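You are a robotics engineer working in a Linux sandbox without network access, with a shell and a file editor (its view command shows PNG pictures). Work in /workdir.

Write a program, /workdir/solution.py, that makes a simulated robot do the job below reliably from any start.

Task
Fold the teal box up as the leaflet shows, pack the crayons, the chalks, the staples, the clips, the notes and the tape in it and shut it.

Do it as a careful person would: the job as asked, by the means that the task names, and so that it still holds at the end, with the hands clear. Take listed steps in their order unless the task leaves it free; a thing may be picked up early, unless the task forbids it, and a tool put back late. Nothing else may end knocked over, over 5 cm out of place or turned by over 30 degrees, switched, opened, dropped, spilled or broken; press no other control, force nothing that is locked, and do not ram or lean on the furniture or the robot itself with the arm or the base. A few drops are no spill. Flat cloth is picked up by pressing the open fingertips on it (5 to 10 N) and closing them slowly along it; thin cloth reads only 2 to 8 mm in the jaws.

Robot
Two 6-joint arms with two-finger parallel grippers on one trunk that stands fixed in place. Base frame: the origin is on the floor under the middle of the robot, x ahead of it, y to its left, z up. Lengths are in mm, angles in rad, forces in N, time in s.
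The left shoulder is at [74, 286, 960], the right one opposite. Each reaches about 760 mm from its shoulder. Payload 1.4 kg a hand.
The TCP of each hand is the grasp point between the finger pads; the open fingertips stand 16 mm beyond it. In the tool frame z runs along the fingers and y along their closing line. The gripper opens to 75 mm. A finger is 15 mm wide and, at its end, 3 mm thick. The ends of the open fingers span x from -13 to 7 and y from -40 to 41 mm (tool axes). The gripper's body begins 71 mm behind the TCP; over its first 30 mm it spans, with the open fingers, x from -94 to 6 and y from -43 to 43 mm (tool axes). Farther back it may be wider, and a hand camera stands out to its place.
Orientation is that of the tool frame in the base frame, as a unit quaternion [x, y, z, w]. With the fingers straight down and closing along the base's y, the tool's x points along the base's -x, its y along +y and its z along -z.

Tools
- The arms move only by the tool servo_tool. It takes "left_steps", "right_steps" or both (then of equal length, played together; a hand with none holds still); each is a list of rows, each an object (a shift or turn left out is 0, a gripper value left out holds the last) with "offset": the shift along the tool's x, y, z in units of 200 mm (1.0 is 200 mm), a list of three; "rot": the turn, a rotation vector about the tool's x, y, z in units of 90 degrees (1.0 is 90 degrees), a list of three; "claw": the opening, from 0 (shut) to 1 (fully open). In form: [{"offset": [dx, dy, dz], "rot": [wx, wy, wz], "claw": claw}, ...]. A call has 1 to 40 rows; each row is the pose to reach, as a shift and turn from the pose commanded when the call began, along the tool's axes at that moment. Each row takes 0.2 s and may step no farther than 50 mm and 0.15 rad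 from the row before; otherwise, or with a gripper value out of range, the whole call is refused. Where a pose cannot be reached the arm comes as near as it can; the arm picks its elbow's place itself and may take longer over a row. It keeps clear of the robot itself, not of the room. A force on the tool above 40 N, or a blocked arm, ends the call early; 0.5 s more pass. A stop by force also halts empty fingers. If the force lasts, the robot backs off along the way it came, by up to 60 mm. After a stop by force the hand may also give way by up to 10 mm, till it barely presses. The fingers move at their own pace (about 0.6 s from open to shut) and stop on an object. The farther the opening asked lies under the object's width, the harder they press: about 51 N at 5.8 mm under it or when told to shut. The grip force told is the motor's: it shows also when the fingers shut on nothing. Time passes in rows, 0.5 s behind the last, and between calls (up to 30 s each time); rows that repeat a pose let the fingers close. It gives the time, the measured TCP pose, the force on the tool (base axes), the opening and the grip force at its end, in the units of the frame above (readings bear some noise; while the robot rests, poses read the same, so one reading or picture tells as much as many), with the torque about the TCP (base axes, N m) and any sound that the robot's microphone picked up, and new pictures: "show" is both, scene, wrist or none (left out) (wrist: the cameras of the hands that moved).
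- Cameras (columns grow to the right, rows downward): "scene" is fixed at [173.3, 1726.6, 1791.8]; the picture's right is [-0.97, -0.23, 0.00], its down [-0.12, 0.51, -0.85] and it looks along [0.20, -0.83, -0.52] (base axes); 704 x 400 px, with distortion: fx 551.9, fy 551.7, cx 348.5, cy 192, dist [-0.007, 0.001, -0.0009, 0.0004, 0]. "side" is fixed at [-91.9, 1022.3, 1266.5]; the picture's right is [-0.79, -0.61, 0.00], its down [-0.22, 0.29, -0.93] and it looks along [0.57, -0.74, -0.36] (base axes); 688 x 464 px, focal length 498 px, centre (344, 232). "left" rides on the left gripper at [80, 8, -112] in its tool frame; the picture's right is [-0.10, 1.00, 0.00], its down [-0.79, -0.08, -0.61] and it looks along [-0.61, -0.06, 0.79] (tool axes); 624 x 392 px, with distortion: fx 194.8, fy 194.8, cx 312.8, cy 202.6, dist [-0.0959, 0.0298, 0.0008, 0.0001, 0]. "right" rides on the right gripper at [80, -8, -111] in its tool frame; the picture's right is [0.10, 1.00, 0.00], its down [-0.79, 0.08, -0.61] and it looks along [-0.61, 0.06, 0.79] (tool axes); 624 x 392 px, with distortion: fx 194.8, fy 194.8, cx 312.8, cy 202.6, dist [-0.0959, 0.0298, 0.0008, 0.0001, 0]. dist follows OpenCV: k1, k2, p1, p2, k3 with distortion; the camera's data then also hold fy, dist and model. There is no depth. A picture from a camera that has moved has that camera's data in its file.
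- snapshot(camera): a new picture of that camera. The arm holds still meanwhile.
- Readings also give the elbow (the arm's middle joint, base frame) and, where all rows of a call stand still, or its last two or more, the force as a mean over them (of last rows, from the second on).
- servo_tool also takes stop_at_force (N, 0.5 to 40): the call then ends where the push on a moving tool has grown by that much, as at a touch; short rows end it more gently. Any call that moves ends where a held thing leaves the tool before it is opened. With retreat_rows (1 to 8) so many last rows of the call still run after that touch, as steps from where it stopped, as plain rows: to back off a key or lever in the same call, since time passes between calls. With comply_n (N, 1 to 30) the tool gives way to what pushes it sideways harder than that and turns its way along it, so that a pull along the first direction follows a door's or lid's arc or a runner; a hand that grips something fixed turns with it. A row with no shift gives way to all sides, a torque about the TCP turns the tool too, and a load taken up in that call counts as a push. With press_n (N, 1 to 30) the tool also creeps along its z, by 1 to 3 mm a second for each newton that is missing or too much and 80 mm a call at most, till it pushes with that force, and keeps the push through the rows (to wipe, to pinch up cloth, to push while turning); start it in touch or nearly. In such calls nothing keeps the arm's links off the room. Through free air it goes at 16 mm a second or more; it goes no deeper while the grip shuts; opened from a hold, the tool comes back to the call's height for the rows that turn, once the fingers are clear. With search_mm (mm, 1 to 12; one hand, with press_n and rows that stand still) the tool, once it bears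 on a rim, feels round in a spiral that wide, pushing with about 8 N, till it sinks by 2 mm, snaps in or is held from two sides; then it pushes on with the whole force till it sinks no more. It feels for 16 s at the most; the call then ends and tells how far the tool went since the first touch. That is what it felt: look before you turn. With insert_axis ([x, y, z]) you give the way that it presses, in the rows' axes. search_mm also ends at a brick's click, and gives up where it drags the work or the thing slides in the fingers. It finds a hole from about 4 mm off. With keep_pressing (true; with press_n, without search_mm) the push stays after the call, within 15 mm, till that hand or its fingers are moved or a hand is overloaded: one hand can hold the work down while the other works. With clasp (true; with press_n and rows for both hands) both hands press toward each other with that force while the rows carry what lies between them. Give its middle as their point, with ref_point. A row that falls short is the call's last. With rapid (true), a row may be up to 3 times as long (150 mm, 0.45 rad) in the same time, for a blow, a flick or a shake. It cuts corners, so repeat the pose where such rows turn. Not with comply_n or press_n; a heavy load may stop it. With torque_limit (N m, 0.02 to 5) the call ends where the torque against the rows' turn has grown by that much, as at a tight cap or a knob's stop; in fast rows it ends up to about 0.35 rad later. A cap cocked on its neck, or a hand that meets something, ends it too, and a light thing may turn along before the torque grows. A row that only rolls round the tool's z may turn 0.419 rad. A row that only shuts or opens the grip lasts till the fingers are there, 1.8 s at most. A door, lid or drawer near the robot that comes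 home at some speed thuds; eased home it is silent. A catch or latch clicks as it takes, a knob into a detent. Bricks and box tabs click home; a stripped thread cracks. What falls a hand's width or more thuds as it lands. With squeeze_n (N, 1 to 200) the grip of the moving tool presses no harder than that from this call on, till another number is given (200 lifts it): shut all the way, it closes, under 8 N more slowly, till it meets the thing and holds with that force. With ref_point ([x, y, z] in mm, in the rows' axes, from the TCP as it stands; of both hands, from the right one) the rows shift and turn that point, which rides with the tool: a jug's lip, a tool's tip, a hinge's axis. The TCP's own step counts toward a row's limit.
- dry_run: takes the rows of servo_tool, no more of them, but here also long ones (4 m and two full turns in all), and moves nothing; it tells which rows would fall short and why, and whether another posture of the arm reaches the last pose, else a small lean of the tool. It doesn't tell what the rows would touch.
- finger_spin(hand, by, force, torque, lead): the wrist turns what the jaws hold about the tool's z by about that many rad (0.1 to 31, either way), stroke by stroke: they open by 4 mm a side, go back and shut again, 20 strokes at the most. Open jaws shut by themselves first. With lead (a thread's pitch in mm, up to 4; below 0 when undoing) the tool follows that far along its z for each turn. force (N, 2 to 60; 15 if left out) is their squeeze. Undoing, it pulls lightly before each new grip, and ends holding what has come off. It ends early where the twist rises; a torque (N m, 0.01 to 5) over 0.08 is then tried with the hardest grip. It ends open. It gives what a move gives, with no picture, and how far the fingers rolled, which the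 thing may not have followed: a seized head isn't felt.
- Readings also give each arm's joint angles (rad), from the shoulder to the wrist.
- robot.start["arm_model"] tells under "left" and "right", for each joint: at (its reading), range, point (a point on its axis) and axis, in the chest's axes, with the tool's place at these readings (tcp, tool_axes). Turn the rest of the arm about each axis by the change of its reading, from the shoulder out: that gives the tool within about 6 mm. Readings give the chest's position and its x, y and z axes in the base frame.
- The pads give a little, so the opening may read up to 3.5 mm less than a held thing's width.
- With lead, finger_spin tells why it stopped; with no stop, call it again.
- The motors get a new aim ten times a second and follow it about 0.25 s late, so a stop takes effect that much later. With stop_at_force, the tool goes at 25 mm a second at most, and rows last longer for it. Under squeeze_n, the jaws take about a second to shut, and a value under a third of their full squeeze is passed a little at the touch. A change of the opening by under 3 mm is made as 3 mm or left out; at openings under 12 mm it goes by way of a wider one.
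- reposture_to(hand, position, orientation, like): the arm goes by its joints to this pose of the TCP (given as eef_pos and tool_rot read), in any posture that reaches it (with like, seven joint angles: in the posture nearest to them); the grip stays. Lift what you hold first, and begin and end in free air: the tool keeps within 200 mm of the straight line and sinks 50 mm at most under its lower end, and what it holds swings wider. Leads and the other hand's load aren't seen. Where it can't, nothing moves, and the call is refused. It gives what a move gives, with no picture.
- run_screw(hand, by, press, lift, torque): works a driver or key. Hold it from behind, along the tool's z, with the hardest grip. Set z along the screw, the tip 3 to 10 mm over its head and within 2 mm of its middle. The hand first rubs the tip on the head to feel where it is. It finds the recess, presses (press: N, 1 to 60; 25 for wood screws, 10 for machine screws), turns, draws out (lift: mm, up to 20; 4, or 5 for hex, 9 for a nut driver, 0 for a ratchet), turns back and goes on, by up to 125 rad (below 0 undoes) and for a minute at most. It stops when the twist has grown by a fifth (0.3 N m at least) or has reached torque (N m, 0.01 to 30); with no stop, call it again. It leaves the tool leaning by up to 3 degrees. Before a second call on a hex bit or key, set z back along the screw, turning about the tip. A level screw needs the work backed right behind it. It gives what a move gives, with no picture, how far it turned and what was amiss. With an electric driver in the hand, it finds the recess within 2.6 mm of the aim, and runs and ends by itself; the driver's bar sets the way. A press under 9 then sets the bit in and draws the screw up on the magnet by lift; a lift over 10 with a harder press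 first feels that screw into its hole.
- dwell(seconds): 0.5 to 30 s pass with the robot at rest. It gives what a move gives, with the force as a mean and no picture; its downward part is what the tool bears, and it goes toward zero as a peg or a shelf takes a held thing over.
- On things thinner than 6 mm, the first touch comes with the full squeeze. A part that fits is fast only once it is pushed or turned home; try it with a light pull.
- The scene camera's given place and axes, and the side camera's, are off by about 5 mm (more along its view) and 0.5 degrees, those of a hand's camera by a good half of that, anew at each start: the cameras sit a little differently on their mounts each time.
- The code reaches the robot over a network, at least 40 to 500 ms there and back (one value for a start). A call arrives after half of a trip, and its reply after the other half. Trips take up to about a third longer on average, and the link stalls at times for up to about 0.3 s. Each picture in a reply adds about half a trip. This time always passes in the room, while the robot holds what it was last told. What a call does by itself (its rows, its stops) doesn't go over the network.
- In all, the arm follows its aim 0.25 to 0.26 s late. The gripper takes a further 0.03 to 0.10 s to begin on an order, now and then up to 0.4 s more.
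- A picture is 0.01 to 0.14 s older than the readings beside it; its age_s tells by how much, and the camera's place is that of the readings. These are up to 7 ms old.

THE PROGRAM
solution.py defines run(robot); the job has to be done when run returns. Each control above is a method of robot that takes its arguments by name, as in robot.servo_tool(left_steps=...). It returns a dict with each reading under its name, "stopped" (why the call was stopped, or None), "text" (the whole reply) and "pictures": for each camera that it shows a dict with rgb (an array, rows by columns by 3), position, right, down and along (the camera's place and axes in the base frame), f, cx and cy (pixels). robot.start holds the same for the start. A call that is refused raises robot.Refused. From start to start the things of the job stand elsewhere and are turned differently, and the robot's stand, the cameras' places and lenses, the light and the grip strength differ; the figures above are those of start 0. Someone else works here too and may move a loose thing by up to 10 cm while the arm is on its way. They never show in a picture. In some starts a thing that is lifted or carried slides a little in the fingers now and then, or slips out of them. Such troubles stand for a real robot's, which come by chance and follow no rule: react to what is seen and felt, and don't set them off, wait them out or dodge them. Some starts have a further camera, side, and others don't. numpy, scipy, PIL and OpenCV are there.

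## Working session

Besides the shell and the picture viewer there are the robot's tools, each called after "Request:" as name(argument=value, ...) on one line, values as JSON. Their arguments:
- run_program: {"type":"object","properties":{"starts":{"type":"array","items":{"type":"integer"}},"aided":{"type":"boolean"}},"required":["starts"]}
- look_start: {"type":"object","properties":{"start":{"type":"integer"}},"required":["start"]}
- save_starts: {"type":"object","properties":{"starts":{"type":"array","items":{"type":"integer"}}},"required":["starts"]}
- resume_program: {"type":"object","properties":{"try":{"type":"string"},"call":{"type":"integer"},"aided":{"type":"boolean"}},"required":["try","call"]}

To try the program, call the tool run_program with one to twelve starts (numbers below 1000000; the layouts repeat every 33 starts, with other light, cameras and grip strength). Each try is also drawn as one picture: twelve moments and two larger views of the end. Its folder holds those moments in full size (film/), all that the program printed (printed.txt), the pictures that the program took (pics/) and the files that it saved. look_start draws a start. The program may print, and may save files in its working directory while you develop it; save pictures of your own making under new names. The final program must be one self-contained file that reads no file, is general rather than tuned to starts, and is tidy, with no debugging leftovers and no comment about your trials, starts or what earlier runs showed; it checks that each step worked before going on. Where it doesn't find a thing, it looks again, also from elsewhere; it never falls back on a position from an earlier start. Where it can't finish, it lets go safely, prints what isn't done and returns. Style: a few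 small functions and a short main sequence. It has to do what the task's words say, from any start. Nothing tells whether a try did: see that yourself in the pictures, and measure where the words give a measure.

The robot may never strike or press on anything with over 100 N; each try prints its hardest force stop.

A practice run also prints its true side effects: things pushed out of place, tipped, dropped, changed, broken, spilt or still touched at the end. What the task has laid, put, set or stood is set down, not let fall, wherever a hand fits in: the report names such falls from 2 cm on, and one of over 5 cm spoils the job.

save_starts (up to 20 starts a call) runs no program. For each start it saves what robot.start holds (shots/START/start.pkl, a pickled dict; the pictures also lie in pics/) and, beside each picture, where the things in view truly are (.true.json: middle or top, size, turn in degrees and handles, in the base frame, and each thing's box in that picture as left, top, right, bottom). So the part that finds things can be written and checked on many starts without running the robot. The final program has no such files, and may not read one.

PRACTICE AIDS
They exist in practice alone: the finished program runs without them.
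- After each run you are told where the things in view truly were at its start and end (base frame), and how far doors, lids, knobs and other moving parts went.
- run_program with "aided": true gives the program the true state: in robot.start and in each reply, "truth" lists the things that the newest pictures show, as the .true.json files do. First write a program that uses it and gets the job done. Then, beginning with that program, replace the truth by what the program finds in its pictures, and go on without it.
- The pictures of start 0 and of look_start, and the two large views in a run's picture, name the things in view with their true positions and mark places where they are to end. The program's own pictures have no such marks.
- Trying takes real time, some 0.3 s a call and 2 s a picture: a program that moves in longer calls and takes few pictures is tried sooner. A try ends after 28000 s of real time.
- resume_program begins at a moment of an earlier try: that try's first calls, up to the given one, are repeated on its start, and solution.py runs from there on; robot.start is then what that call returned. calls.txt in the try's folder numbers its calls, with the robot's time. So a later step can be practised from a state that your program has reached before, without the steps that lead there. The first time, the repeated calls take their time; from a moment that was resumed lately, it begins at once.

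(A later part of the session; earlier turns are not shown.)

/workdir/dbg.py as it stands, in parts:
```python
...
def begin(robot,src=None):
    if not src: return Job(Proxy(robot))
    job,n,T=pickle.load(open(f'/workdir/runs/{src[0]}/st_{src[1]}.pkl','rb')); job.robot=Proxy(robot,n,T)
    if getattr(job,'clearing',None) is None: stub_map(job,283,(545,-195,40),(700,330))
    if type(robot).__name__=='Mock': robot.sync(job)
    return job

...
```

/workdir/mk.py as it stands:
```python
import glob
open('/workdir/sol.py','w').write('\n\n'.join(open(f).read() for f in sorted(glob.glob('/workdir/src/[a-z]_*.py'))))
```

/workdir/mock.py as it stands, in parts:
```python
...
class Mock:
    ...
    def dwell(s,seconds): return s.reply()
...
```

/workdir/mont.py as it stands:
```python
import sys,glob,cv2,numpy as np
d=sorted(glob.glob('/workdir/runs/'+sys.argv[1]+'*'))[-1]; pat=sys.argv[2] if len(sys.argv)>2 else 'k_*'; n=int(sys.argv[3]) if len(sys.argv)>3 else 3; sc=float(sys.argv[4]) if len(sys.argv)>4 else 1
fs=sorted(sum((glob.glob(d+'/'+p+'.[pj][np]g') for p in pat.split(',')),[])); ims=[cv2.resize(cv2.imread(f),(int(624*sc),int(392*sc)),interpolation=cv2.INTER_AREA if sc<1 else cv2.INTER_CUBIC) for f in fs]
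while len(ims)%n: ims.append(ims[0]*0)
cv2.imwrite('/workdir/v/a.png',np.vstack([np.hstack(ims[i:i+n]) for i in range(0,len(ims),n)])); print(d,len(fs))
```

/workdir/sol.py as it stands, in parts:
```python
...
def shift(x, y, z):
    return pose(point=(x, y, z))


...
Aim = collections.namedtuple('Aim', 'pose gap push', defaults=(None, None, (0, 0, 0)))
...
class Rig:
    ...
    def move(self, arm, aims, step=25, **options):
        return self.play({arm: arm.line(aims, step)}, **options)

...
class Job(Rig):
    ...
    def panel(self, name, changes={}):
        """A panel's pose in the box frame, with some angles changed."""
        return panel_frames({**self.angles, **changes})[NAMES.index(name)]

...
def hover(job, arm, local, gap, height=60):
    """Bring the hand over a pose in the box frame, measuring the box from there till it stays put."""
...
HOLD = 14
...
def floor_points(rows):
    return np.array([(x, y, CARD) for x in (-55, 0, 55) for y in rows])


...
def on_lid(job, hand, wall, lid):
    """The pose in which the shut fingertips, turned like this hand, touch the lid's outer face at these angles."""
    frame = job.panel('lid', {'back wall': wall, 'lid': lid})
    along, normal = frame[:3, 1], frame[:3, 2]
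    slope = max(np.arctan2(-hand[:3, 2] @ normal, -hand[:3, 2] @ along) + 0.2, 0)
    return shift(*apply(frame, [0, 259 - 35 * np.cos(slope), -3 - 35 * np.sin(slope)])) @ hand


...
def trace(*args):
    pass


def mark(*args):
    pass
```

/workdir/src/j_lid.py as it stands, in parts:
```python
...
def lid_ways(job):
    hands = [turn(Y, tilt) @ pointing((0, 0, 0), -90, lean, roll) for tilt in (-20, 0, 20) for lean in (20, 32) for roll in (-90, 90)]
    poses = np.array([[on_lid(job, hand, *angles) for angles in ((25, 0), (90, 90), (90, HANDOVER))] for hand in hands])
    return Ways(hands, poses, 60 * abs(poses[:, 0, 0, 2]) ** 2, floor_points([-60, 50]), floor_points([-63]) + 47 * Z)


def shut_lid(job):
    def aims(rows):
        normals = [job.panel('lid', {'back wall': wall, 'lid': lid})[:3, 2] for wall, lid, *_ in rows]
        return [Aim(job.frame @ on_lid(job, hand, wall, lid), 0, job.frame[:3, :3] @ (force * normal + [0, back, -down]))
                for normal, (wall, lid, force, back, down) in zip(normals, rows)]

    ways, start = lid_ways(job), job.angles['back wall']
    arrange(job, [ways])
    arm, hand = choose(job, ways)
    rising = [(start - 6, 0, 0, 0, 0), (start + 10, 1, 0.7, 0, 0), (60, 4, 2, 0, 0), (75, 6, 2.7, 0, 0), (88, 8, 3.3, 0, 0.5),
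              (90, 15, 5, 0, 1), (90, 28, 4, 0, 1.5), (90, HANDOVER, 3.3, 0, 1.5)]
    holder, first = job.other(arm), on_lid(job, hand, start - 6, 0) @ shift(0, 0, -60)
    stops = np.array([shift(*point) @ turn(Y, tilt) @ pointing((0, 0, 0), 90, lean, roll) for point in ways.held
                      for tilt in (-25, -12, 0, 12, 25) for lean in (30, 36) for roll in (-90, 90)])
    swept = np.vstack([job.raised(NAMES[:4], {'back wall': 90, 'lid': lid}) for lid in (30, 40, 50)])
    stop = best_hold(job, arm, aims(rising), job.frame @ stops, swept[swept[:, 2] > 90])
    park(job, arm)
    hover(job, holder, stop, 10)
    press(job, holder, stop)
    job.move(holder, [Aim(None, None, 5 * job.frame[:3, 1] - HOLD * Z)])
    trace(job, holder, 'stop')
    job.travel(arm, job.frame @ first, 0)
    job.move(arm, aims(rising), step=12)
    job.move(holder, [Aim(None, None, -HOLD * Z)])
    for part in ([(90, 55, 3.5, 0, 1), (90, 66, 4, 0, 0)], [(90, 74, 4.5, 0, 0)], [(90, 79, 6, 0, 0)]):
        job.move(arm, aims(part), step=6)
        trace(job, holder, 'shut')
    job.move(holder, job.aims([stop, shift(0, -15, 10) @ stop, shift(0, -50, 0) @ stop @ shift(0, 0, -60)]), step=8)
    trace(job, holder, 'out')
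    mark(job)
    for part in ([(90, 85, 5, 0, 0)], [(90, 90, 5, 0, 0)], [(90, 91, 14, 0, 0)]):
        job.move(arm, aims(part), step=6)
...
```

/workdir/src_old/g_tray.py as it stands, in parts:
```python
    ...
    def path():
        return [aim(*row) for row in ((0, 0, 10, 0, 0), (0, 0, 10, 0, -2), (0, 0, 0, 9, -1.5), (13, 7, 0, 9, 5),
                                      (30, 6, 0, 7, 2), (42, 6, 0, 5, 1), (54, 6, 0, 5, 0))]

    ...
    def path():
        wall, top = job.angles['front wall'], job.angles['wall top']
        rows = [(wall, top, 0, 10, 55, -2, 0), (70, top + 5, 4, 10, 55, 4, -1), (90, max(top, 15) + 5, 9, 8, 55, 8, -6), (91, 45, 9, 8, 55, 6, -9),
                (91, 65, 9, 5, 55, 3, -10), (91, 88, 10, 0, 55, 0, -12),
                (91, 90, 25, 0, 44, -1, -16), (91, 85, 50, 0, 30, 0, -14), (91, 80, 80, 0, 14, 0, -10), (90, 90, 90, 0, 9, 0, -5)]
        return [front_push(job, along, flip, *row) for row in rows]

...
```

Request:
resume_program(try="065_start15", call=594, aided=true)

```text
start 15: the program ran to its end; ended at 1340 s after 33 calls; force stops 0; side effects: pack lid is still touched; picture: runs/067_start15/film.png
truly, at the start (base frame, mm): teal box middle [409.0, 184.0, 741.0], turned -99.0 degrees; crayons middle [448.0, -168.0, 761.0], turned 40.0 degrees; teal box inside top [410.0, 183.0, 743.0], turned -99.0 degrees; chalks middle [532.0, -97.0, 761.0], turned 40.0 degrees; staples middle [504.0, -235.0, 760.0], turned 40.0 degrees; clips middle [589.0, -165.0, 761.0], turned 40.0 degrees; notes middle [561.0, -303.0, 761.0], turned 40.0 degrees; tape middle [645.0, -232.0, 761.0], turned 40.0 degrees; teal box right front ear middle [290.0, 73.0, 741.0], turned to -0.0 degrees (shut 90.0,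 open 0.0); teal box right side middle [387.0, 56.0, 741.0], turned to 0.0 degrees (shut 90.0, open 0.0); teal box front wall middle [313.0, 200.0, 741.0], turned to -0.0 degrees (shut 90.0, open 0.0); teal box wall top middle [288.0, 204.0, 741.0], turned to -0.0 degrees (shut 90.0, open 0.0); teal box inner wall middle [263.0, 208.0, 741.0], turned to -0.0 degrees (shut 90.0, open 0.0); teal box right back ear middle [482.0, 41.0, 741.0], turned to 0.0 degrees (shut 90.0, open 0.0); teal box back wall middle [504.0, 168.0, 741.0], turned to -0.0 degrees (shut 90.0, open 0.0); teal box left front ear middle [332.0, 327.0, 741.0], turned to -0.0 degrees (shut 90.0, open 0.0)
truly, at the end (base frame, mm): teal box middle [425.0, 216.0, 741.0], turned -18.0 degrees; crayons middle [448.0, -168.0, 761.0], turned 40.0 degrees; teal box inside top [425.0, 217.0, 743.0], turned -18.0 degrees; chalks middle [532.0, -97.0, 761.0], turned 40.0 degrees; staples middle [504.0, -235.0, 760.0], turned 40.0 degrees; clips middle [589.0, -165.0, 761.0], turned 40.0 degrees; notes middle [561.0, -303.0, 761.0], turned 40.0 degrees; tape middle [645.0, -232.0, 761.0], turned 40.0 degrees; teal box lid middle [432.0, 237.0, 824.0], turned to 64.6 degrees (shut 90.0, open 0.0); teal box lid flap middle [408.0, 166.0, 867.0], turned to 15.8 degrees (shut 90.0, open 0.0); teal box wall top middle [403.0, 148.0, 786.0], turned to 94.6 degrees (shut 90.0, open 0.0); teal box left lid wing middle [330.0, 257.0, 811.0], turned to 87.6 degrees (shut 90.0, open 0.0); teal box inner wall middle [404.0, 152.0, 764.0], turned to 84.5 degrees (shut 90.0, open 0.0); teal box left front ear middle [329.0, 172.0, 764.0], turned to 89.6 degrees (shut 90.0, open 0.0); teal box right lid wing middle [524.0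, 195.0, 811.0], turned to 94.1 degrees (shut 90.0, open 0.0); teal box front wall middle [402.0, 145.0, 764.0], turned to 89.4 degrees (shut 90.0, open 0.0)
truly, parts that move: teal box right front ear turns from 90 (shut) to 0 (open) degrees: -0 at the start, -0 to -0 on the way, -0 at the end; teal box right side turns from 90 (shut) to 0 (open) degrees: 0 at the start, 0 to 90.6 on the way, 90.6 at the end; teal box front wall turns from 90 (shut) to 0 (open) degrees: -0 at the start, -0 to 90.6 on the way, 89.4 at the end; teal box wall top turns from 90 (shut) to 0 (open) degrees: -0 at the start, -0 to 94.6 on the way, 94.6 at the end; teal box inner wall turns from 90 (shut) to 0 (open) degrees: -0 at the start, -0 to 92.9 on the way, 84.5 at the end; teal box right back ear turns from 90 (shut) to 0 (open) degrees: 0 at the start, 0 to 88.3 on the way, 88.3 at the end; teal box back wall turns from 90 (shut) to 0 (open) degrees: -0 at the start, -0 to 90.6 on the way, 87.8 at the end; teal box left front ear turns from 90 (shut) to 0 (open) degrees: -0 at the start, -0 to 90.1 on the way, 89.6 at the end
   left choose 13
   right choose hold [-55.  -62.9  50.1] [-0.   0.5 -0.9] hands 49 walls 17 room 0.20
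598 seer ok 0.87/0.04 d[-1.5  1.8 -3.3] fw:90 wt:90 iw:90 bw:32 tuck:90 rs:90 rfe:90 rbe:89 rw:95 ls:90 lfe:90 lbe:92 lw:88 | wt:86 lfe:90 iw:93 fw:89 ls:90 llw:87 lbe:88 rs:91 box 423,220,741 -17 t0
603 stop r [-55.9 -62.1  51.4] F [ 0.1 -5.2 17.8] o 9.6 lfe:90 wt:86 iw:93 fw:91 ls:90 lbe:88 llw:87 bw:33 box 424,221,741 -17 t0
608 shut r [-56.5 -65.7  48.6] F [-0.5 -0.6 15.5] o 8.1 lid:61 lfe:90 lf:91 wt:90 iw:89 fw:89 llw:87 ls:90 box 424,222,741 -17 t0
610 shut r [-55.5 -66.1  48.5] F [ 1.  -2.1 14.6] o 7.1 lid:62 lfe:90 lf:90 wt:92 fw:89 iw:87 llw:87 ls:90 box 424,222,741 -17 t0
612 shut r [-55.5 -66.1  48.6] F [-1.1 -2.6 15.6] o 6.5 lid:69 lfe:90 lf:82 wt:95 fw:89 iw:84 llw:87 ls:90 box 424,221,741 -17 t0
614 out r [ -55.2 -143.4  101.2] F [ 1.9  2.2 -0.5] o 9.9 lid:84 wt:95 lf:49 iw:84 fw:89 lfe:90 llw:88 bw:91 box 423,220,741 -18 t0
== 614 
616 shut r [ -55.5 -144.1  100.6] F [ 0.9  1.9 -0. ] o 9.9 lid:86 wt:95 lf:33 iw:84 fw:89 lfe:90 llw:88 bw:91 box 423,220,741 -18 t0
618 shut r [ -55.5 -144.1  100.6] F [ 0.4  2.6 -0.8] o 9.9 lid:88 wt:95 iw:84 lf:13 fw:89 lfe:90 llw:88 bw:91 box 423,220,741 -18 t0
620 shut r [ -55.7 -144.4  100.3] F [ 0.7  0.7 -0.3] o 9.9 lid:89 wt:95 iw:84 lf:-5 fw:89 lfe:90 llw:88 bw:90 box 423,220,741 -18 t0
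== 621 
623 up r [ -55.4 -144.9  100.5] F [0.8 2.5 0.1] o 9.9 lid:89 wt:95 iw:84 lf:-4 fw:89 lfe:90 llw:88 bw:90 box 423,220,741 -18 t0
625 up r [ -55.7 -144.8  100.7] F [0.7 1.4 0.2] o 9.9 lid:84 wt:95 lf:16 iw:84 fw:89 lfe:90 llw:88 bw:88 box 425,218,741 -18 t0
627 up r [ -55.7 -144.8  100.7] F [ 0.3  2.  -0.6] o 9.9 lid:65 lf:16 wt:95 llw:88 iw:84 lfe:90 rlw:94 fw:89 box 425,216,741 -18 t0
```

```bash
cd /workdir
python3 - <<'E'
p='/workdir/src/j_lid.py'; s=open(p).read()
s=s.replace("floor_points([-63]) + 47 * Z)","floor_points([-72]) + 44 * Z)").replace("for lean in (30, 36) for roll","for lean in (20, 30) for roll").replace("hover(job, holder, stop, 10)","hover(job, holder, stop, 7)")
a=s.index('    job.move(holder, [Aim(None, None, -HOLD * Z)])')
s=s[:a]+'''    job.move(holder, job.aims([stop, stop @ shift(0, 0, -10), shift(0, -35, 10) @ stop]), step=15)
    job.move(arm, aims([(90, 55, 3.5, 0, 1), (90, 66, 4, 0, 0), (90, 75, 4.5, 0, 0)]), step=6)
    trace(job, holder, 'shut')
    job.stop, job.hand = stop, hand
    mark(job)
    for y, force in ((-10, 0), (2, 1), (8, 3)):
        job.move(holder, [Aim(job.frame @ shift(0, y, 9) @ stop, 0, force * job.frame[:3, 1])], step=4)
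        trace(job, holder, 'push')
    job.move(arm, aims([(90, 81, 6, 0, 0)]), step=6)
    trace(job, holder, 'in')
    job.move(holder, job.aims([shift(0, -10, 10) @ stop, shift(0, -50, 0) @ stop @ shift(0, 0, -60)]), step=8)
    trace(job, holder, 'out')
    mark(job)
    for part in ([(90, 86, 5, 0, 0)], [(90, 90, 5, 0, 0)], [(90, 91, 14, 0, 0)]):
        job.move(arm, aims(part), step=6)
        trace(job, holder, 'shut')
    job.robot.dwell(seconds=10)
    mark(job)
    for part in ([(90, 90, 2, 0, 0)], [(90, 80, 0, 0, 0)], [(90, 55, 0, 0, 0)]):
        job.move(arm, aims(part), step=6)
        trace(job, holder, 'up')
'''
open(p,'w').write(s)
E
python3 mk.py;python3 mock.py 15 2>&1 | head -4
```

```text
   left choose 13
   right choose hold [-55.02 -71.93  47.1 ] [-0.    0.5  -0.87] hands 59 walls 21 room 0.20
600 stop r [ -52.95 -121.41  -21.27] F [0. 0. 0.] o 7.0 
604 shut r [ -43.74 -107.59   60.35] F [0. 0. 0.] o 7.0 
```

Request:
resume_program(try="065_start15", call=594, aided=true)

```text
start 15: the program ran to its end; ended at 1347 s after 37 calls; force stops 0; side effects: pack lid is still touched; picture: runs/068_start15/film.png
truly, at the start (base frame, mm): teal box middle [409.0, 184.0, 741.0], turned -99.0 degrees; crayons middle [448.0, -168.0, 761.0], turned 40.0 degrees; teal box inside top [410.0, 183.0, 743.0], turned -99.0 degrees; chalks middle [532.0, -97.0, 761.0], turned 40.0 degrees; staples middle [504.0, -235.0, 760.0], turned 40.0 degrees; clips middle [589.0, -165.0, 761.0], turned 40.0 degrees; notes middle [561.0, -303.0, 761.0], turned 40.0 degrees; tape middle [645.0, -232.0, 761.0], turned 40.0 degrees; teal box right front ear middle [290.0, 73.0, 741.0], turned to -0.0 degrees (shut 90.0, open 0.0); teal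 box right side middle [387.0, 56.0, 741.0], turned to 0.0 degrees (shut 90.0, open 0.0); teal box front wall middle [313.0, 200.0, 741.0], turned to -0.0 degrees (shut 90.0, open 0.0); teal box wall top middle [288.0, 204.0, 741.0], turned to -0.0 degrees (shut 90.0, open 0.0); teal box inner wall middle [263.0, 208.0, 741.0], turned to -0.0 degrees (shut 90.0, open 0.0); teal box right back ear middle [482.0, 41.0, 741.0], turned to 0.0 degrees (shut 90.0, open 0.0); teal box back wall middle [504.0, 168.0, 741.0], turned to -0.0 degrees (shut 90.0, open 0.0); teal box left front ear middle [332.0, 327.0, 741.0], turned to -0.0 degrees (shut 90.0, open 0.0)
truly, at the end (base frame, mm): teal box middle [423.0, 209.0, 741.0], turned -16.0 degrees; crayons middle [448.0, -168.0, 761.0], turned 40.0 degrees; teal box inside top [424.0, 211.0, 743.0], turned -16.0 degrees; chalks middle [532.0, -97.0, 761.0], turned 40.0 degrees; staples middle [504.0, -235.0, 760.0], turned 40.0 degrees; clips middle [589.0, -165.0, 761.0], turned 40.0 degrees; notes middle [561.0, -303.0, 761.0], turned 40.0 degrees; tape middle [645.0, -232.0, 761.0], turned 40.0 degrees; teal box lid middle [430.0, 233.0, 827.0], turned to 61.7 degrees (shut 90.0, open 0.0); teal box lid flap middle [412.0, 170.0, 853.0], turned to 91.6 degrees (shut 90.0, open 0.0); teal box left lid wing middle [328.0, 249.0, 815.0], turned to 87.5 degrees (shut 90.0, open 0.0); teal box wall top middle [404.0, 141.0, 786.0], turned to 91.7 degrees (shut 90.0, open 0.0); teal box left front ear middle [329.0, 162.0, 764.0], turned to 89.6 degrees (shut 90.0, open 0.0); teal box back wall middle [444.0, 283.0, 764.0], turned to 81.8 degrees (shut 90.0, open 0.0); teal box right lid wing middle [524.0, 193.0, 815.0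], turned to 94.3 degrees (shut 90.0, open 0.0); teal box inner wall middle [405.0, 144.0, 764.0], turned to 87.4 degrees (shut 90.0, open 0.0)
truly, parts that move: teal box right front ear turns from 90 (shut) to 0 (open) degrees: -0 at the start, -0 to -0 on the way, -0 at the end; teal box right side turns from 90 (shut) to 0 (open) degrees: 0 at the start, 0 to 90.6 on the way, 90.6 at the end; teal box front wall turns from 90 (shut) to 0 (open) degrees: -0 at the start, -0 to 90.6 on the way, 89.4 at the end; teal box wall top turns from 90 (shut) to 0 (open) degrees: -0 at the start, -0 to 91.7 on the way, 91.7 at the end; teal box inner wall turns from 90 (shut) to 0 (open) degrees: -0 at the start, -0 to 93 on the way, 87.4 at the end; teal box right back ear turns from 90 (shut) to 0 (open) degrees: 0 at the start, 0 to 88.3 on the way, 88.3 at the end; teal box back wall turns from 90 (shut) to 0 (open) degrees: -0 at the start, -0 to 90.6 on the way, 81.8 at the end; teal box left front ear turns from 90 (shut) to 0 (open) degrees: -0 at the start, -0 to 90 on the way, 89.6 at the end
   left choose 13
   right choose hold [-55.  -71.9  47.1] [-0.   0.5 -0.9] hands 59 walls 21 room 0.20
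598 seer ok 0.88/0.04 d[-0.6  2.7 -2.5] fw:90 wt:90 iw:90 bw:33 tuck:90 rs:90 rfe:90 rbe:89 rw:95 ls:90 lfe:90 lbe:91 lw:88 | wt:86 lfe:90 fw:89 iw:93 ls:90 llw:87 lbe:88 rs:91 box 423,220,741 -17 t0
603 stop r [-54.7 -71.4  47.8] F [-0.8 -7.3 15.8] o 5.6 lfe:90 wt:86 fw:90 iw:93 ls:90 lbe:88 llw:87 rs:91 box 424,222,741 -17 t0
608 shut r [ -55.3 -107.9   55.4] F [ 1.   2.8 -1.1] o 5.9 lid:74 lf:91 lfe:90 wt:86 fw:89 iw:93 llw:88 bw:91 box 422,218,741 -16 t0
== 608 
610 push r [-54.8 -82.8  55.2] F [-1.4 -3.3 -0.7] o 0.0 lid:74 lfe:90 lf:91 wt:86 fw:89 iw:93 llw:88 ls:90 box 422,218,741 -16 t0
612 push r [-54.3 -73.4  56.8] F [-0.9 -5.6  0.6] o 0.0 lid:74 lfe:90 lf:92 wt:86 fw:89 iw:93 llw:88 ls:90 box 422,218,741 -16 t0
614 push r [-54.3 -71.4  56. ] F [ -0.9 -10.    2.1] o 0.0 lid:74 lfe:90 lf:93 wt:86 fw:91 iw:93 llw:88 ls:90 box 422,218,741 -16 t0
616 in r [-54.  -71.4  55.9] F [-0.8 -7.8  0.7] o 0.0 lid:74 lfe:90 lf:94 wt:86 fw:90 iw:93 llw:88 ls:90 box 422,218,741 -16 t0
618 out r [ -55.2 -153.1   98.2] F [ 0.6  2.4 -1. ] o 0.0 lid:74 lf:92 wt:86 iw:93 fw:89 llw:88 lfe:90 bw:91 box 422,218,741 -16 t0
== 618 
620 shut r [ -55.6 -154.3   97.5] F [ 0.6  0.2 -0.4] o 0.0 lid:74 lf:92 wt:86 iw:93 fw:89 llw:88 lfe:90 bw:91 box 422,218,741 -16 t0
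622 shut r [ -55.6 -154.3   97.5] F [ 0.4  1.9 -0.1] o 0.0 lid:74 lf:92 wt:86 iw:93 fw:89 llw:88 lfe:90 bw:91 box 422,218,741 -16 t0
624 shut r [ -55.6 -154.3   97.5] F [ 0.3  1.3 -0.6] o 0.0 lid:74 lf:92 wt:88 iw:91 fw:89 llw:88 lfe:90 bw:90 box 422,218,741 -16 t0
== 625 
627 up r [ -54.9 -154.7   97.5] F [ 0.9  2.1 -1.1] o 0.0 lid:74 lf:92 wt:92 iw:87 fw:89 llw:88 lfe:90 bw:90 box 423,217,741 -17 t0
629 up r [ -55.2 -155.2   97.3] F [0.5 1.5 0.6] o 0.0 lid:74 lf:92 wt:92 iw:87 fw:89 llw:88 bw:90 lfe:90 box 424,216,741 -16 t0
631 up r [ -55.2 -155.2   97.3] F [ 0.8  1.3 -1.4] o 0.0 lid:62 lf:92 llw:88 wt:92 lfe:90 bw:82 rlw:94 iw:87 box 423,209,741 -16 t0
```

```bash
cd /workdir; cat > solution.py <<'E'
import sys; sys.path.insert(0,'/workdir')
from dbg import *
def run(robot):
    job=begin(robot,('068_start15',608)); arm=job.left; holder=job.right; rb=job.robot; stop,hand=job.stop,job.hand
    def aims(rows):
        normals = [job.panel('lid', {'back wall': wall, 'lid': lid})[:3, 2] for wall, lid, *_ in rows]
        return [Aim(job.frame @ on_lid(job, hand, wall, lid), 0, job.frame[:3, :3] @ (force * normal + [0, back, -down]))
                for normal, (wall, lid, force, back, down) in zip(normals, rows)]
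    job.move(arm, aims([(90, 69, 2.8, 0, 0)]), step=6); trace(job, holder, 'raise')
    for y, force in ((-10, 0), (6, 1.5), (12, 3)):
        job.move(holder, [Aim(job.frame @ shift(0, y, 15) @ stop, 0, force * job.frame[:3, 1])], step=4)
        trace(job, holder, 'push')
    job.move(arm, aims([(90, 81, 6, 0, 0)]), step=6)
    trace(job, holder, 'in')
    job.move(holder, job.aims([shift(0, -10, 15) @ stop, shift(0, -50, 0) @ stop @ shift(0, 0, -60)]), step=8)
    trace(job, holder, 'out')
    mark(job)
    for part in ([(90, 86, 5, 0, 0)], [(90, 90, 5, 0, 0)], [(90, 91, 14, 0, 0)]):
        job.move(arm, aims(part), step=6)
        trace(job, holder, 'shut')
    job.robot.dwell(seconds=10)
    mark(job)
    for part in ([(90, 90, 2, 0, 0)], [(90, 80, 0, 0, 0)], [(90, 40, 0, 0, 0)]):
        job.move(arm, aims(part), step=6)
        trace(job, holder, 'up')
E
```

```text
(no output)
```

Request:
resume_program(try="068_start15", call=608, aided=true)

```text
start 15: the program ran to its end; ended at 1349 s after 25 calls; force stops 0; side effects: pack lid is still touched; picture: runs/069_start15/film.png
truly, at the start (base frame, mm): teal box middle [409.0, 184.0, 741.0], turned -99.0 degrees; crayons middle [448.0, -168.0, 761.0], turned 40.0 degrees; teal box inside top [410.0, 183.0, 743.0], turned -99.0 degrees; chalks middle [532.0, -97.0, 761.0], turned 40.0 degrees; staples middle [504.0, -235.0, 760.0], turned 40.0 degrees; clips middle [589.0, -165.0, 761.0], turned 40.0 degrees; notes middle [561.0, -303.0, 761.0], turned 40.0 degrees; tape middle [645.0, -232.0, 761.0], turned 40.0 degrees; teal box right front ear middle [290.0, 73.0, 741.0], turned to -0.0 degrees (shut 90.0, open 0.0); teal box right side middle [387.0, 56.0, 741.0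], turned to 0.0 degrees (shut 90.0, open 0.0); teal box front wall middle [313.0, 200.0, 741.0], turned to -0.0 degrees (shut 90.0, open 0.0); teal box wall top middle [288.0, 204.0, 741.0], turned to -0.0 degrees (shut 90.0, open 0.0); teal box inner wall middle [263.0, 208.0, 741.0], turned to -0.0 degrees (shut 90.0, open 0.0); teal box right back ear middle [482.0, 41.0, 741.0], turned to 0.0 degrees (shut 90.0, open 0.0); teal box back wall middle [504.0, 168.0, 741.0], turned to -0.0 degrees (shut 90.0, open 0.0); teal box left front ear middle [332.0, 327.0, 741.0], turned to -0.0 degrees (shut 90.0, open 0.0)
truly, at the end (base frame, mm): teal box middle [423.0, 218.0, 741.0], turned -21.0 degrees; crayons middle [448.0, -168.0, 761.0], turned 40.0 degrees; teal box inside top [424.0, 219.0, 743.0], turned -21.0 degrees; chalks middle [532.0, -97.0, 761.0], turned 40.0 degrees; staples middle [504.0, -235.0, 760.0], turned 40.0 degrees; clips middle [589.0, -165.0, 761.0], turned 40.0 degrees; notes middle [561.0, -303.0, 761.0], turned 40.0 degrees; tape middle [645.0, -232.0, 761.0], turned 40.0 degrees; teal box lid flap middle [415.0, 197.0, 872.0], turned to 91.3 degrees (shut 90.0, open 0.0); teal box lid middle [437.0, 254.0, 835.0], turned to 59.7 degrees (shut 90.0, open 0.0); teal box left lid wing middle [336.0, 277.0, 825.0], turned to 87.7 degrees (shut 90.0, open 0.0); teal box wall top middle [398.0, 151.0, 787.0], turned to 86.0 degrees (shut 90.0, open 0.0); teal box right lid wing middle [526.0, 205.0, 825.0], turned to 94.3 degrees (shut 90.0, open 0.0); teal box left front ear middle [325.0, 179.0, 764.0], turned to 89.6 degrees (shut 90.0, open 0.0); teal box front wall middle [397.0, 148.0, 764.0], turned to 89.4 degrees (shut 90.0, open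 0.0); teal box back wall middle [452.0, 293.0, 763.0], turned to 74.0 degrees (shut 90.0, open 0.0)
truly, parts that move: teal box right front ear turns from 90 (shut) to 0 (open) degrees: -0 at the start, -0 to -0 on the way, -0 at the end; teal box right side turns from 90 (shut) to 0 (open) degrees: 0 at the start, 0 to 90.6 on the way, 90.6 at the end; teal box front wall turns from 90 (shut) to 0 (open) degrees: -0 at the start, -0 to 90.5 on the way, 89.4 at the end; teal box wall top turns from 90 (shut) to 0 (open) degrees: -0 at the start, -0 to 86.2 on the way, 86 at the end; teal box inner wall turns from 90 (shut) to 0 (open) degrees: -0 at the start, -0 to 93.1 on the way, 93.1 at the end; teal box right back ear turns from 90 (shut) to 0 (open) degrees: 0 at the start, 0 to 88.3 on the way, 88.3 at the end; teal box back wall turns from 90 (shut) to 0 (open) degrees: -0 at the start, -0 to 90.6 on the way, 74 at the end; teal box left front ear turns from 90 (shut) to 0 (open) degrees: -0 at the start, -0 to 90 on the way, 89.6 at the end
610 raise r [ -55.3 -107.9   55.4] F [ 1.1  1.8 -0.4] o 5.9 lid:72 lf:91 lfe:90 wt:86 fw:89 iw:93 llw:88 bw:90 box 422,218,741 -16 t0
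612 push r [-55.3 -82.4  61.3] F [-1.4 -2.5 -0.4] o 0.0 lid:72 lfe:90 lf:91 wt:86 fw:89 iw:93 llw:88 ls:90 box 422,218,741 -16 t0
614 push r [-55.8 -66.   62.3] F [-0.6 -4.4  0.6] o 0.0 lid:72 lf:104 lfe:90 wt:86 iw:93 fw:89 llw:88 ls:90 box 422,218,741 -17 t0
616 push r [-55.8 -57.5  61.8] F [-2.2 -5.4  0.4] o 0.0 lid:72 lf:116 lfe:90 wt:86 iw:93 fw:89 llw:88 ls:90 box 423,219,741 -18 t0
618 in r [-54.3 -54.5  60.7] F [-0.2 -0.7 -0.8] o 0.0 lid:88 wt:86 lf:92 lfe:90 iw:93 fw:89 llw:88 ls:90 box 423,223,741 -21 t0
620 out r [ -55.5 -152.8   98.6] F [1.5 3.9 0. ] o 0.0 lid:88 wt:86 lf:92 iw:93 fw:89 lfe:90 llw:88 ls:90 box 423,223,741 -21 t0
== 620 
622 shut r [ -55.9 -153.6   97.6] F [ 0.9  2.4 -1.1] o 0.0 lid:92 wt:86 lf:92 iw:93 fw:89 lfe:90 llw:88 ls:90 box 423,223,741 -21 t0
624 shut r [ -55.9 -153.6   97.6] F [0.6 2.2 0. ] o 0.0 lid:92 wt:86 lf:91 iw:93 fw:89 lfe:90 llw:88 ls:90 box 423,223,741 -21 t0
626 shut r [ -55.9 -153.5   98. ] F [ 1.6  1.5 -0.5] o 0.0 lid:92 wt:86 lf:91 iw:93 fw:89 lfe:90 llw:88 ls:90 box 423,223,741 -21 t0
== 627 
629 up r [ -55.3 -154.4   97.4] F [ 0.6  1.3 -0.8] o 0.0 lid:92 wt:86 lf:90 iw:93 fw:89 lfe:90 llw:88 ls:90 box 423,222,741 -21 t0
631 up r [ -55.3 -154.4   97.4] F [ 0.7  2.  -0.7] o 0.0 lid:86 lf:91 wt:86 iw:93 fw:89 lfe:90 llw:88 bw:86 box 425,221,741 -21 t0
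633 up r [ -55.5 -154.8   97.7] F [1.5 1.4 0.4] o 0.0 lf:91 lid:60 llw:88 wt:86 rlw:94 lfe:90 fw:89 bw:74 box 423,218,741 -21 t0
```

```bash
cd /workdir
python3 mont.py 069_start15 'k_612*,k_614*,k_616*,k_618*' 2 1
cat > solution.py <<'E'
import sys; sys.path.insert(0,'/workdir')
from dbg import *
def run(robot):
    job=begin(robot,('069_start15',627)); arm=job.left; holder=job.right; rb=job.robot; stop,hand=job.stop,job.hand
    def aims(rows):
        normals = [job.panel('lid', {'back wall': wall, 'lid': lid})[:3, 2] for wall, lid, *_ in rows]
        return [Aim(job.frame @ on_lid(job, hand, wall, lid), 0, job.frame[:3, :3] @ (force * normal + [0, back, -down]))
                for normal, (wall, lid, force, back, down) in zip(normals, rows)]
    for _ in range(5): rb.dwell(seconds=30)
    for part in ([(90, 90, 2, 0, 0)], [(90, 80, 0, 0, 0)], [(90, 40, 0, 0, 0)], [(80, 10, 0, 0, 0)], [(60, 0, 0, 0, 0)]):
        job.move(arm, aims(part), step=10)
        trace(job, holder, 'up')
    rb.dwell(seconds=20); trace(job, holder, 'later')
E
```

```text
/workdir/runs/069_start15 4
```

View /workdir/v/a.png

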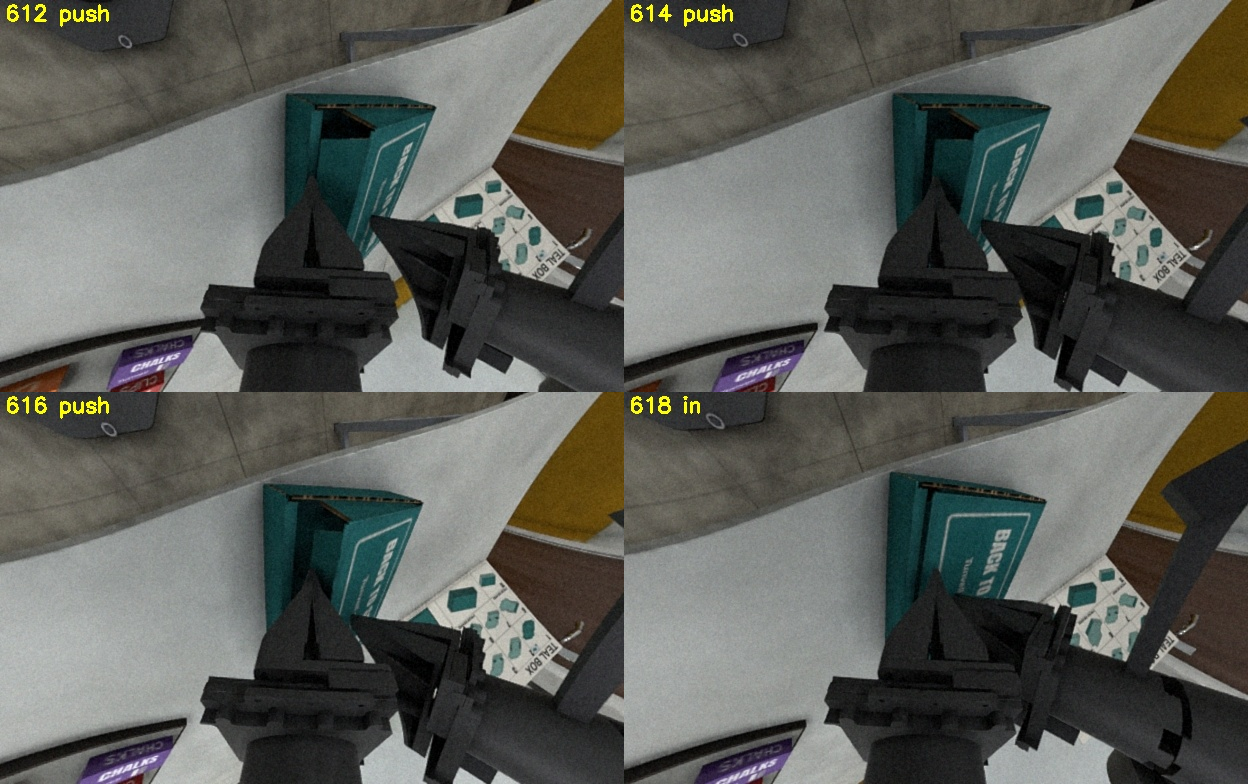

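Request:
resume_program(try="069_start15", call=627, aided=true)

```text
start 15: the program ran to its end; ended at 1530 s after 17 calls; force stops 0; side effects: none; picture: runs/070_start15/film.png
truly, at the start (base frame, mm): teal box middle [409.0, 184.0, 741.0], turned -99.0 degrees; crayons middle [448.0, -168.0, 761.0], turned 40.0 degrees; teal box inside top [410.0, 183.0, 743.0], turned -99.0 degrees; chalks middle [532.0, -97.0, 761.0], turned 40.0 degrees; staples middle [504.0, -235.0, 760.0], turned 40.0 degrees; clips middle [589.0, -165.0, 761.0], turned 40.0 degrees; notes middle [561.0, -303.0, 761.0], turned 40.0 degrees; tape middle [645.0, -232.0, 761.0], turned 40.0 degrees; teal box right front ear middle [290.0, 73.0, 741.0], turned to -0.0 degrees (shut 90.0, open 0.0); teal box right side middle [387.0, 56.0, 741.0], turned to 0.0 degrees (shut 90.0, open 0.0); teal box front wall middle [313.0, 200.0, 741.0], turned to -0.0 degrees (shut 90.0, open 0.0); teal box wall top middle [288.0, 204.0, 741.0], turned to -0.0 degrees (shut 90.0, open 0.0); teal box inner wall middle [263.0, 208.0, 741.0], turned to -0.0 degrees (shut 90.0, open 0.0); teal box right back ear middle [482.0, 41.0, 741.0], turned to 0.0 degrees (shut 90.0, open 0.0); teal box back wall middle [504.0, 168.0, 741.0], turned to -0.0 degrees (shut 90.0, open 0.0); teal box left front ear middle [332.0, 327.0, 741.0], turned to -0.0 degrees (shut 90.0, open 0.0)
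truly, at the end (base frame, mm): teal box middle [422.0, 215.0, 741.0], turned -21.0 degrees; crayons middle [448.0, -168.0, 761.0], turned 40.0 degrees; teal box inside top [423.0, 217.0, 743.0], turned -21.0 degrees; chalks middle [532.0, -97.0, 761.0], turned 40.0 degrees; staples middle [504.0, -235.0, 760.0], turned 40.0 degrees; clips middle [589.0, -165.0, 761.0], turned 40.0 degrees; notes middle [561.0, -303.0, 761.0], turned 40.0 degrees; tape middle [645.0, -232.0, 761.0], turned 40.0 degrees; teal box lid middle [450.0, 289.0, 843.0], turned to 56.6 degrees (shut 90.0, open 0.0); teal box wall top middle [397.0, 149.0, 787.0], turned to 85.9 degrees (shut 90.0, open 0.0); teal box left front ear middle [324.0, 177.0, 764.0], turned to 89.6 degrees (shut 90.0, open 0.0); teal box front wall middle [396.0, 146.0, 764.0], turned to 89.4 degrees (shut 90.0, open 0.0); teal box inner wall middle [399.0, 152.0, 765.0], turned to 93.1 degrees (shut 90.0, open 0.0); teal box lid flap middle [436.0, 251.0, 901.0], turned to 91.3 degrees (shut 90.0, open 0.0); teal box left lid wing middle [348.0, 309.0, 840.0], turned to 87.6 degrees (shut 90.0, open 0.0); teal box back wall middle [453.0, 298.0, 760.0], turned to 52.8 degrees (shut 90.0, open 0.0)
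truly, parts that move: teal box right front ear turns from 90 (shut) to 0 (open) degrees: -0 at the start, -0 to -0 on the way, -0 at the end; teal box right side turns from 90 (shut) to 0 (open) degrees: 0 at the start, 0 to 0 on the way, 0 at the end; teal box front wall turns from 90 (shut) to 0 (open) degrees: -0 at the start, -0 to 89.4 on the way, 89.4 at the end; teal box wall top turns from 90 (shut) to 0 (open) degrees: -0 at the start, -0 to 86 on the way, 85.9 at the end; teal box inner wall turns from 90 (shut) to 0 (open) degrees: -0 at the start, -0 to 93.1 on the way, 93.1 at the end; teal box right back ear turns from 90 (shut) to 0 (open) degrees: 0 at the start, 0 to 0 on the way, 0 at the end; teal box back wall turns from 90 (shut) to 0 (open) degrees: -0 at the start, -0 to 90.6 on the way, 52.8 at the end; teal box left front ear turns from 90 (shut) to 0 (open) degrees: -0 at the start, -0 to 89.6 on the way, 89.6 at the end
634 up r [ -54.7 -155.1   99.8] F [0.1 0.2 0.5] o 0.0 lid:92 wt:86 lf:88 iw:93 fw:89 lfe:90 llw:88 ls:90 bw:90 lbe:90
636 up r [ -55.1 -155.    99.8] F [-0.6  0.2  0.1] o 0.0 lid:86 lf:91 wt:86 iw:93 fw:89 lfe:90 llw:88 bw:86 ls:90 box 424,219,741 -21 t0
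638 up r [ -54.7 -155.1   99.8] F [0.7 0.5 0.1] o 0.0 lf:91 lid:60 llw:88 wt:86 rlw:94 lfe:90 bw:74 fw:89 box 423,216,741 -21 t0
640 up r [ -54.7 -155.1   99.8] F [0.4 0.2 0.1] o 0.0 lf:91 lid:57 llw:88 wt:86 lfe:90 fw:89 iw:93 rlw:94 box 422,215,741 -21 t0
642 up r [ -54.6 -154.9  100.7] F [-0.8  0.5 -0.9] o 0.0 lid:57 wt:86 lfe:90 fw:89 iw:93 lf:91 llw:88 bw:53 box 422,215,741 -21 t0
644 later r [ -54.6 -154.9  100.7] F [-0.8  0.5 -0.9] o 0.0 lid:57 wt:86 lfe:90 fw:89 iw:93 lf:91 llw:88 bw:53 box 422,215,741 -21 t0
```

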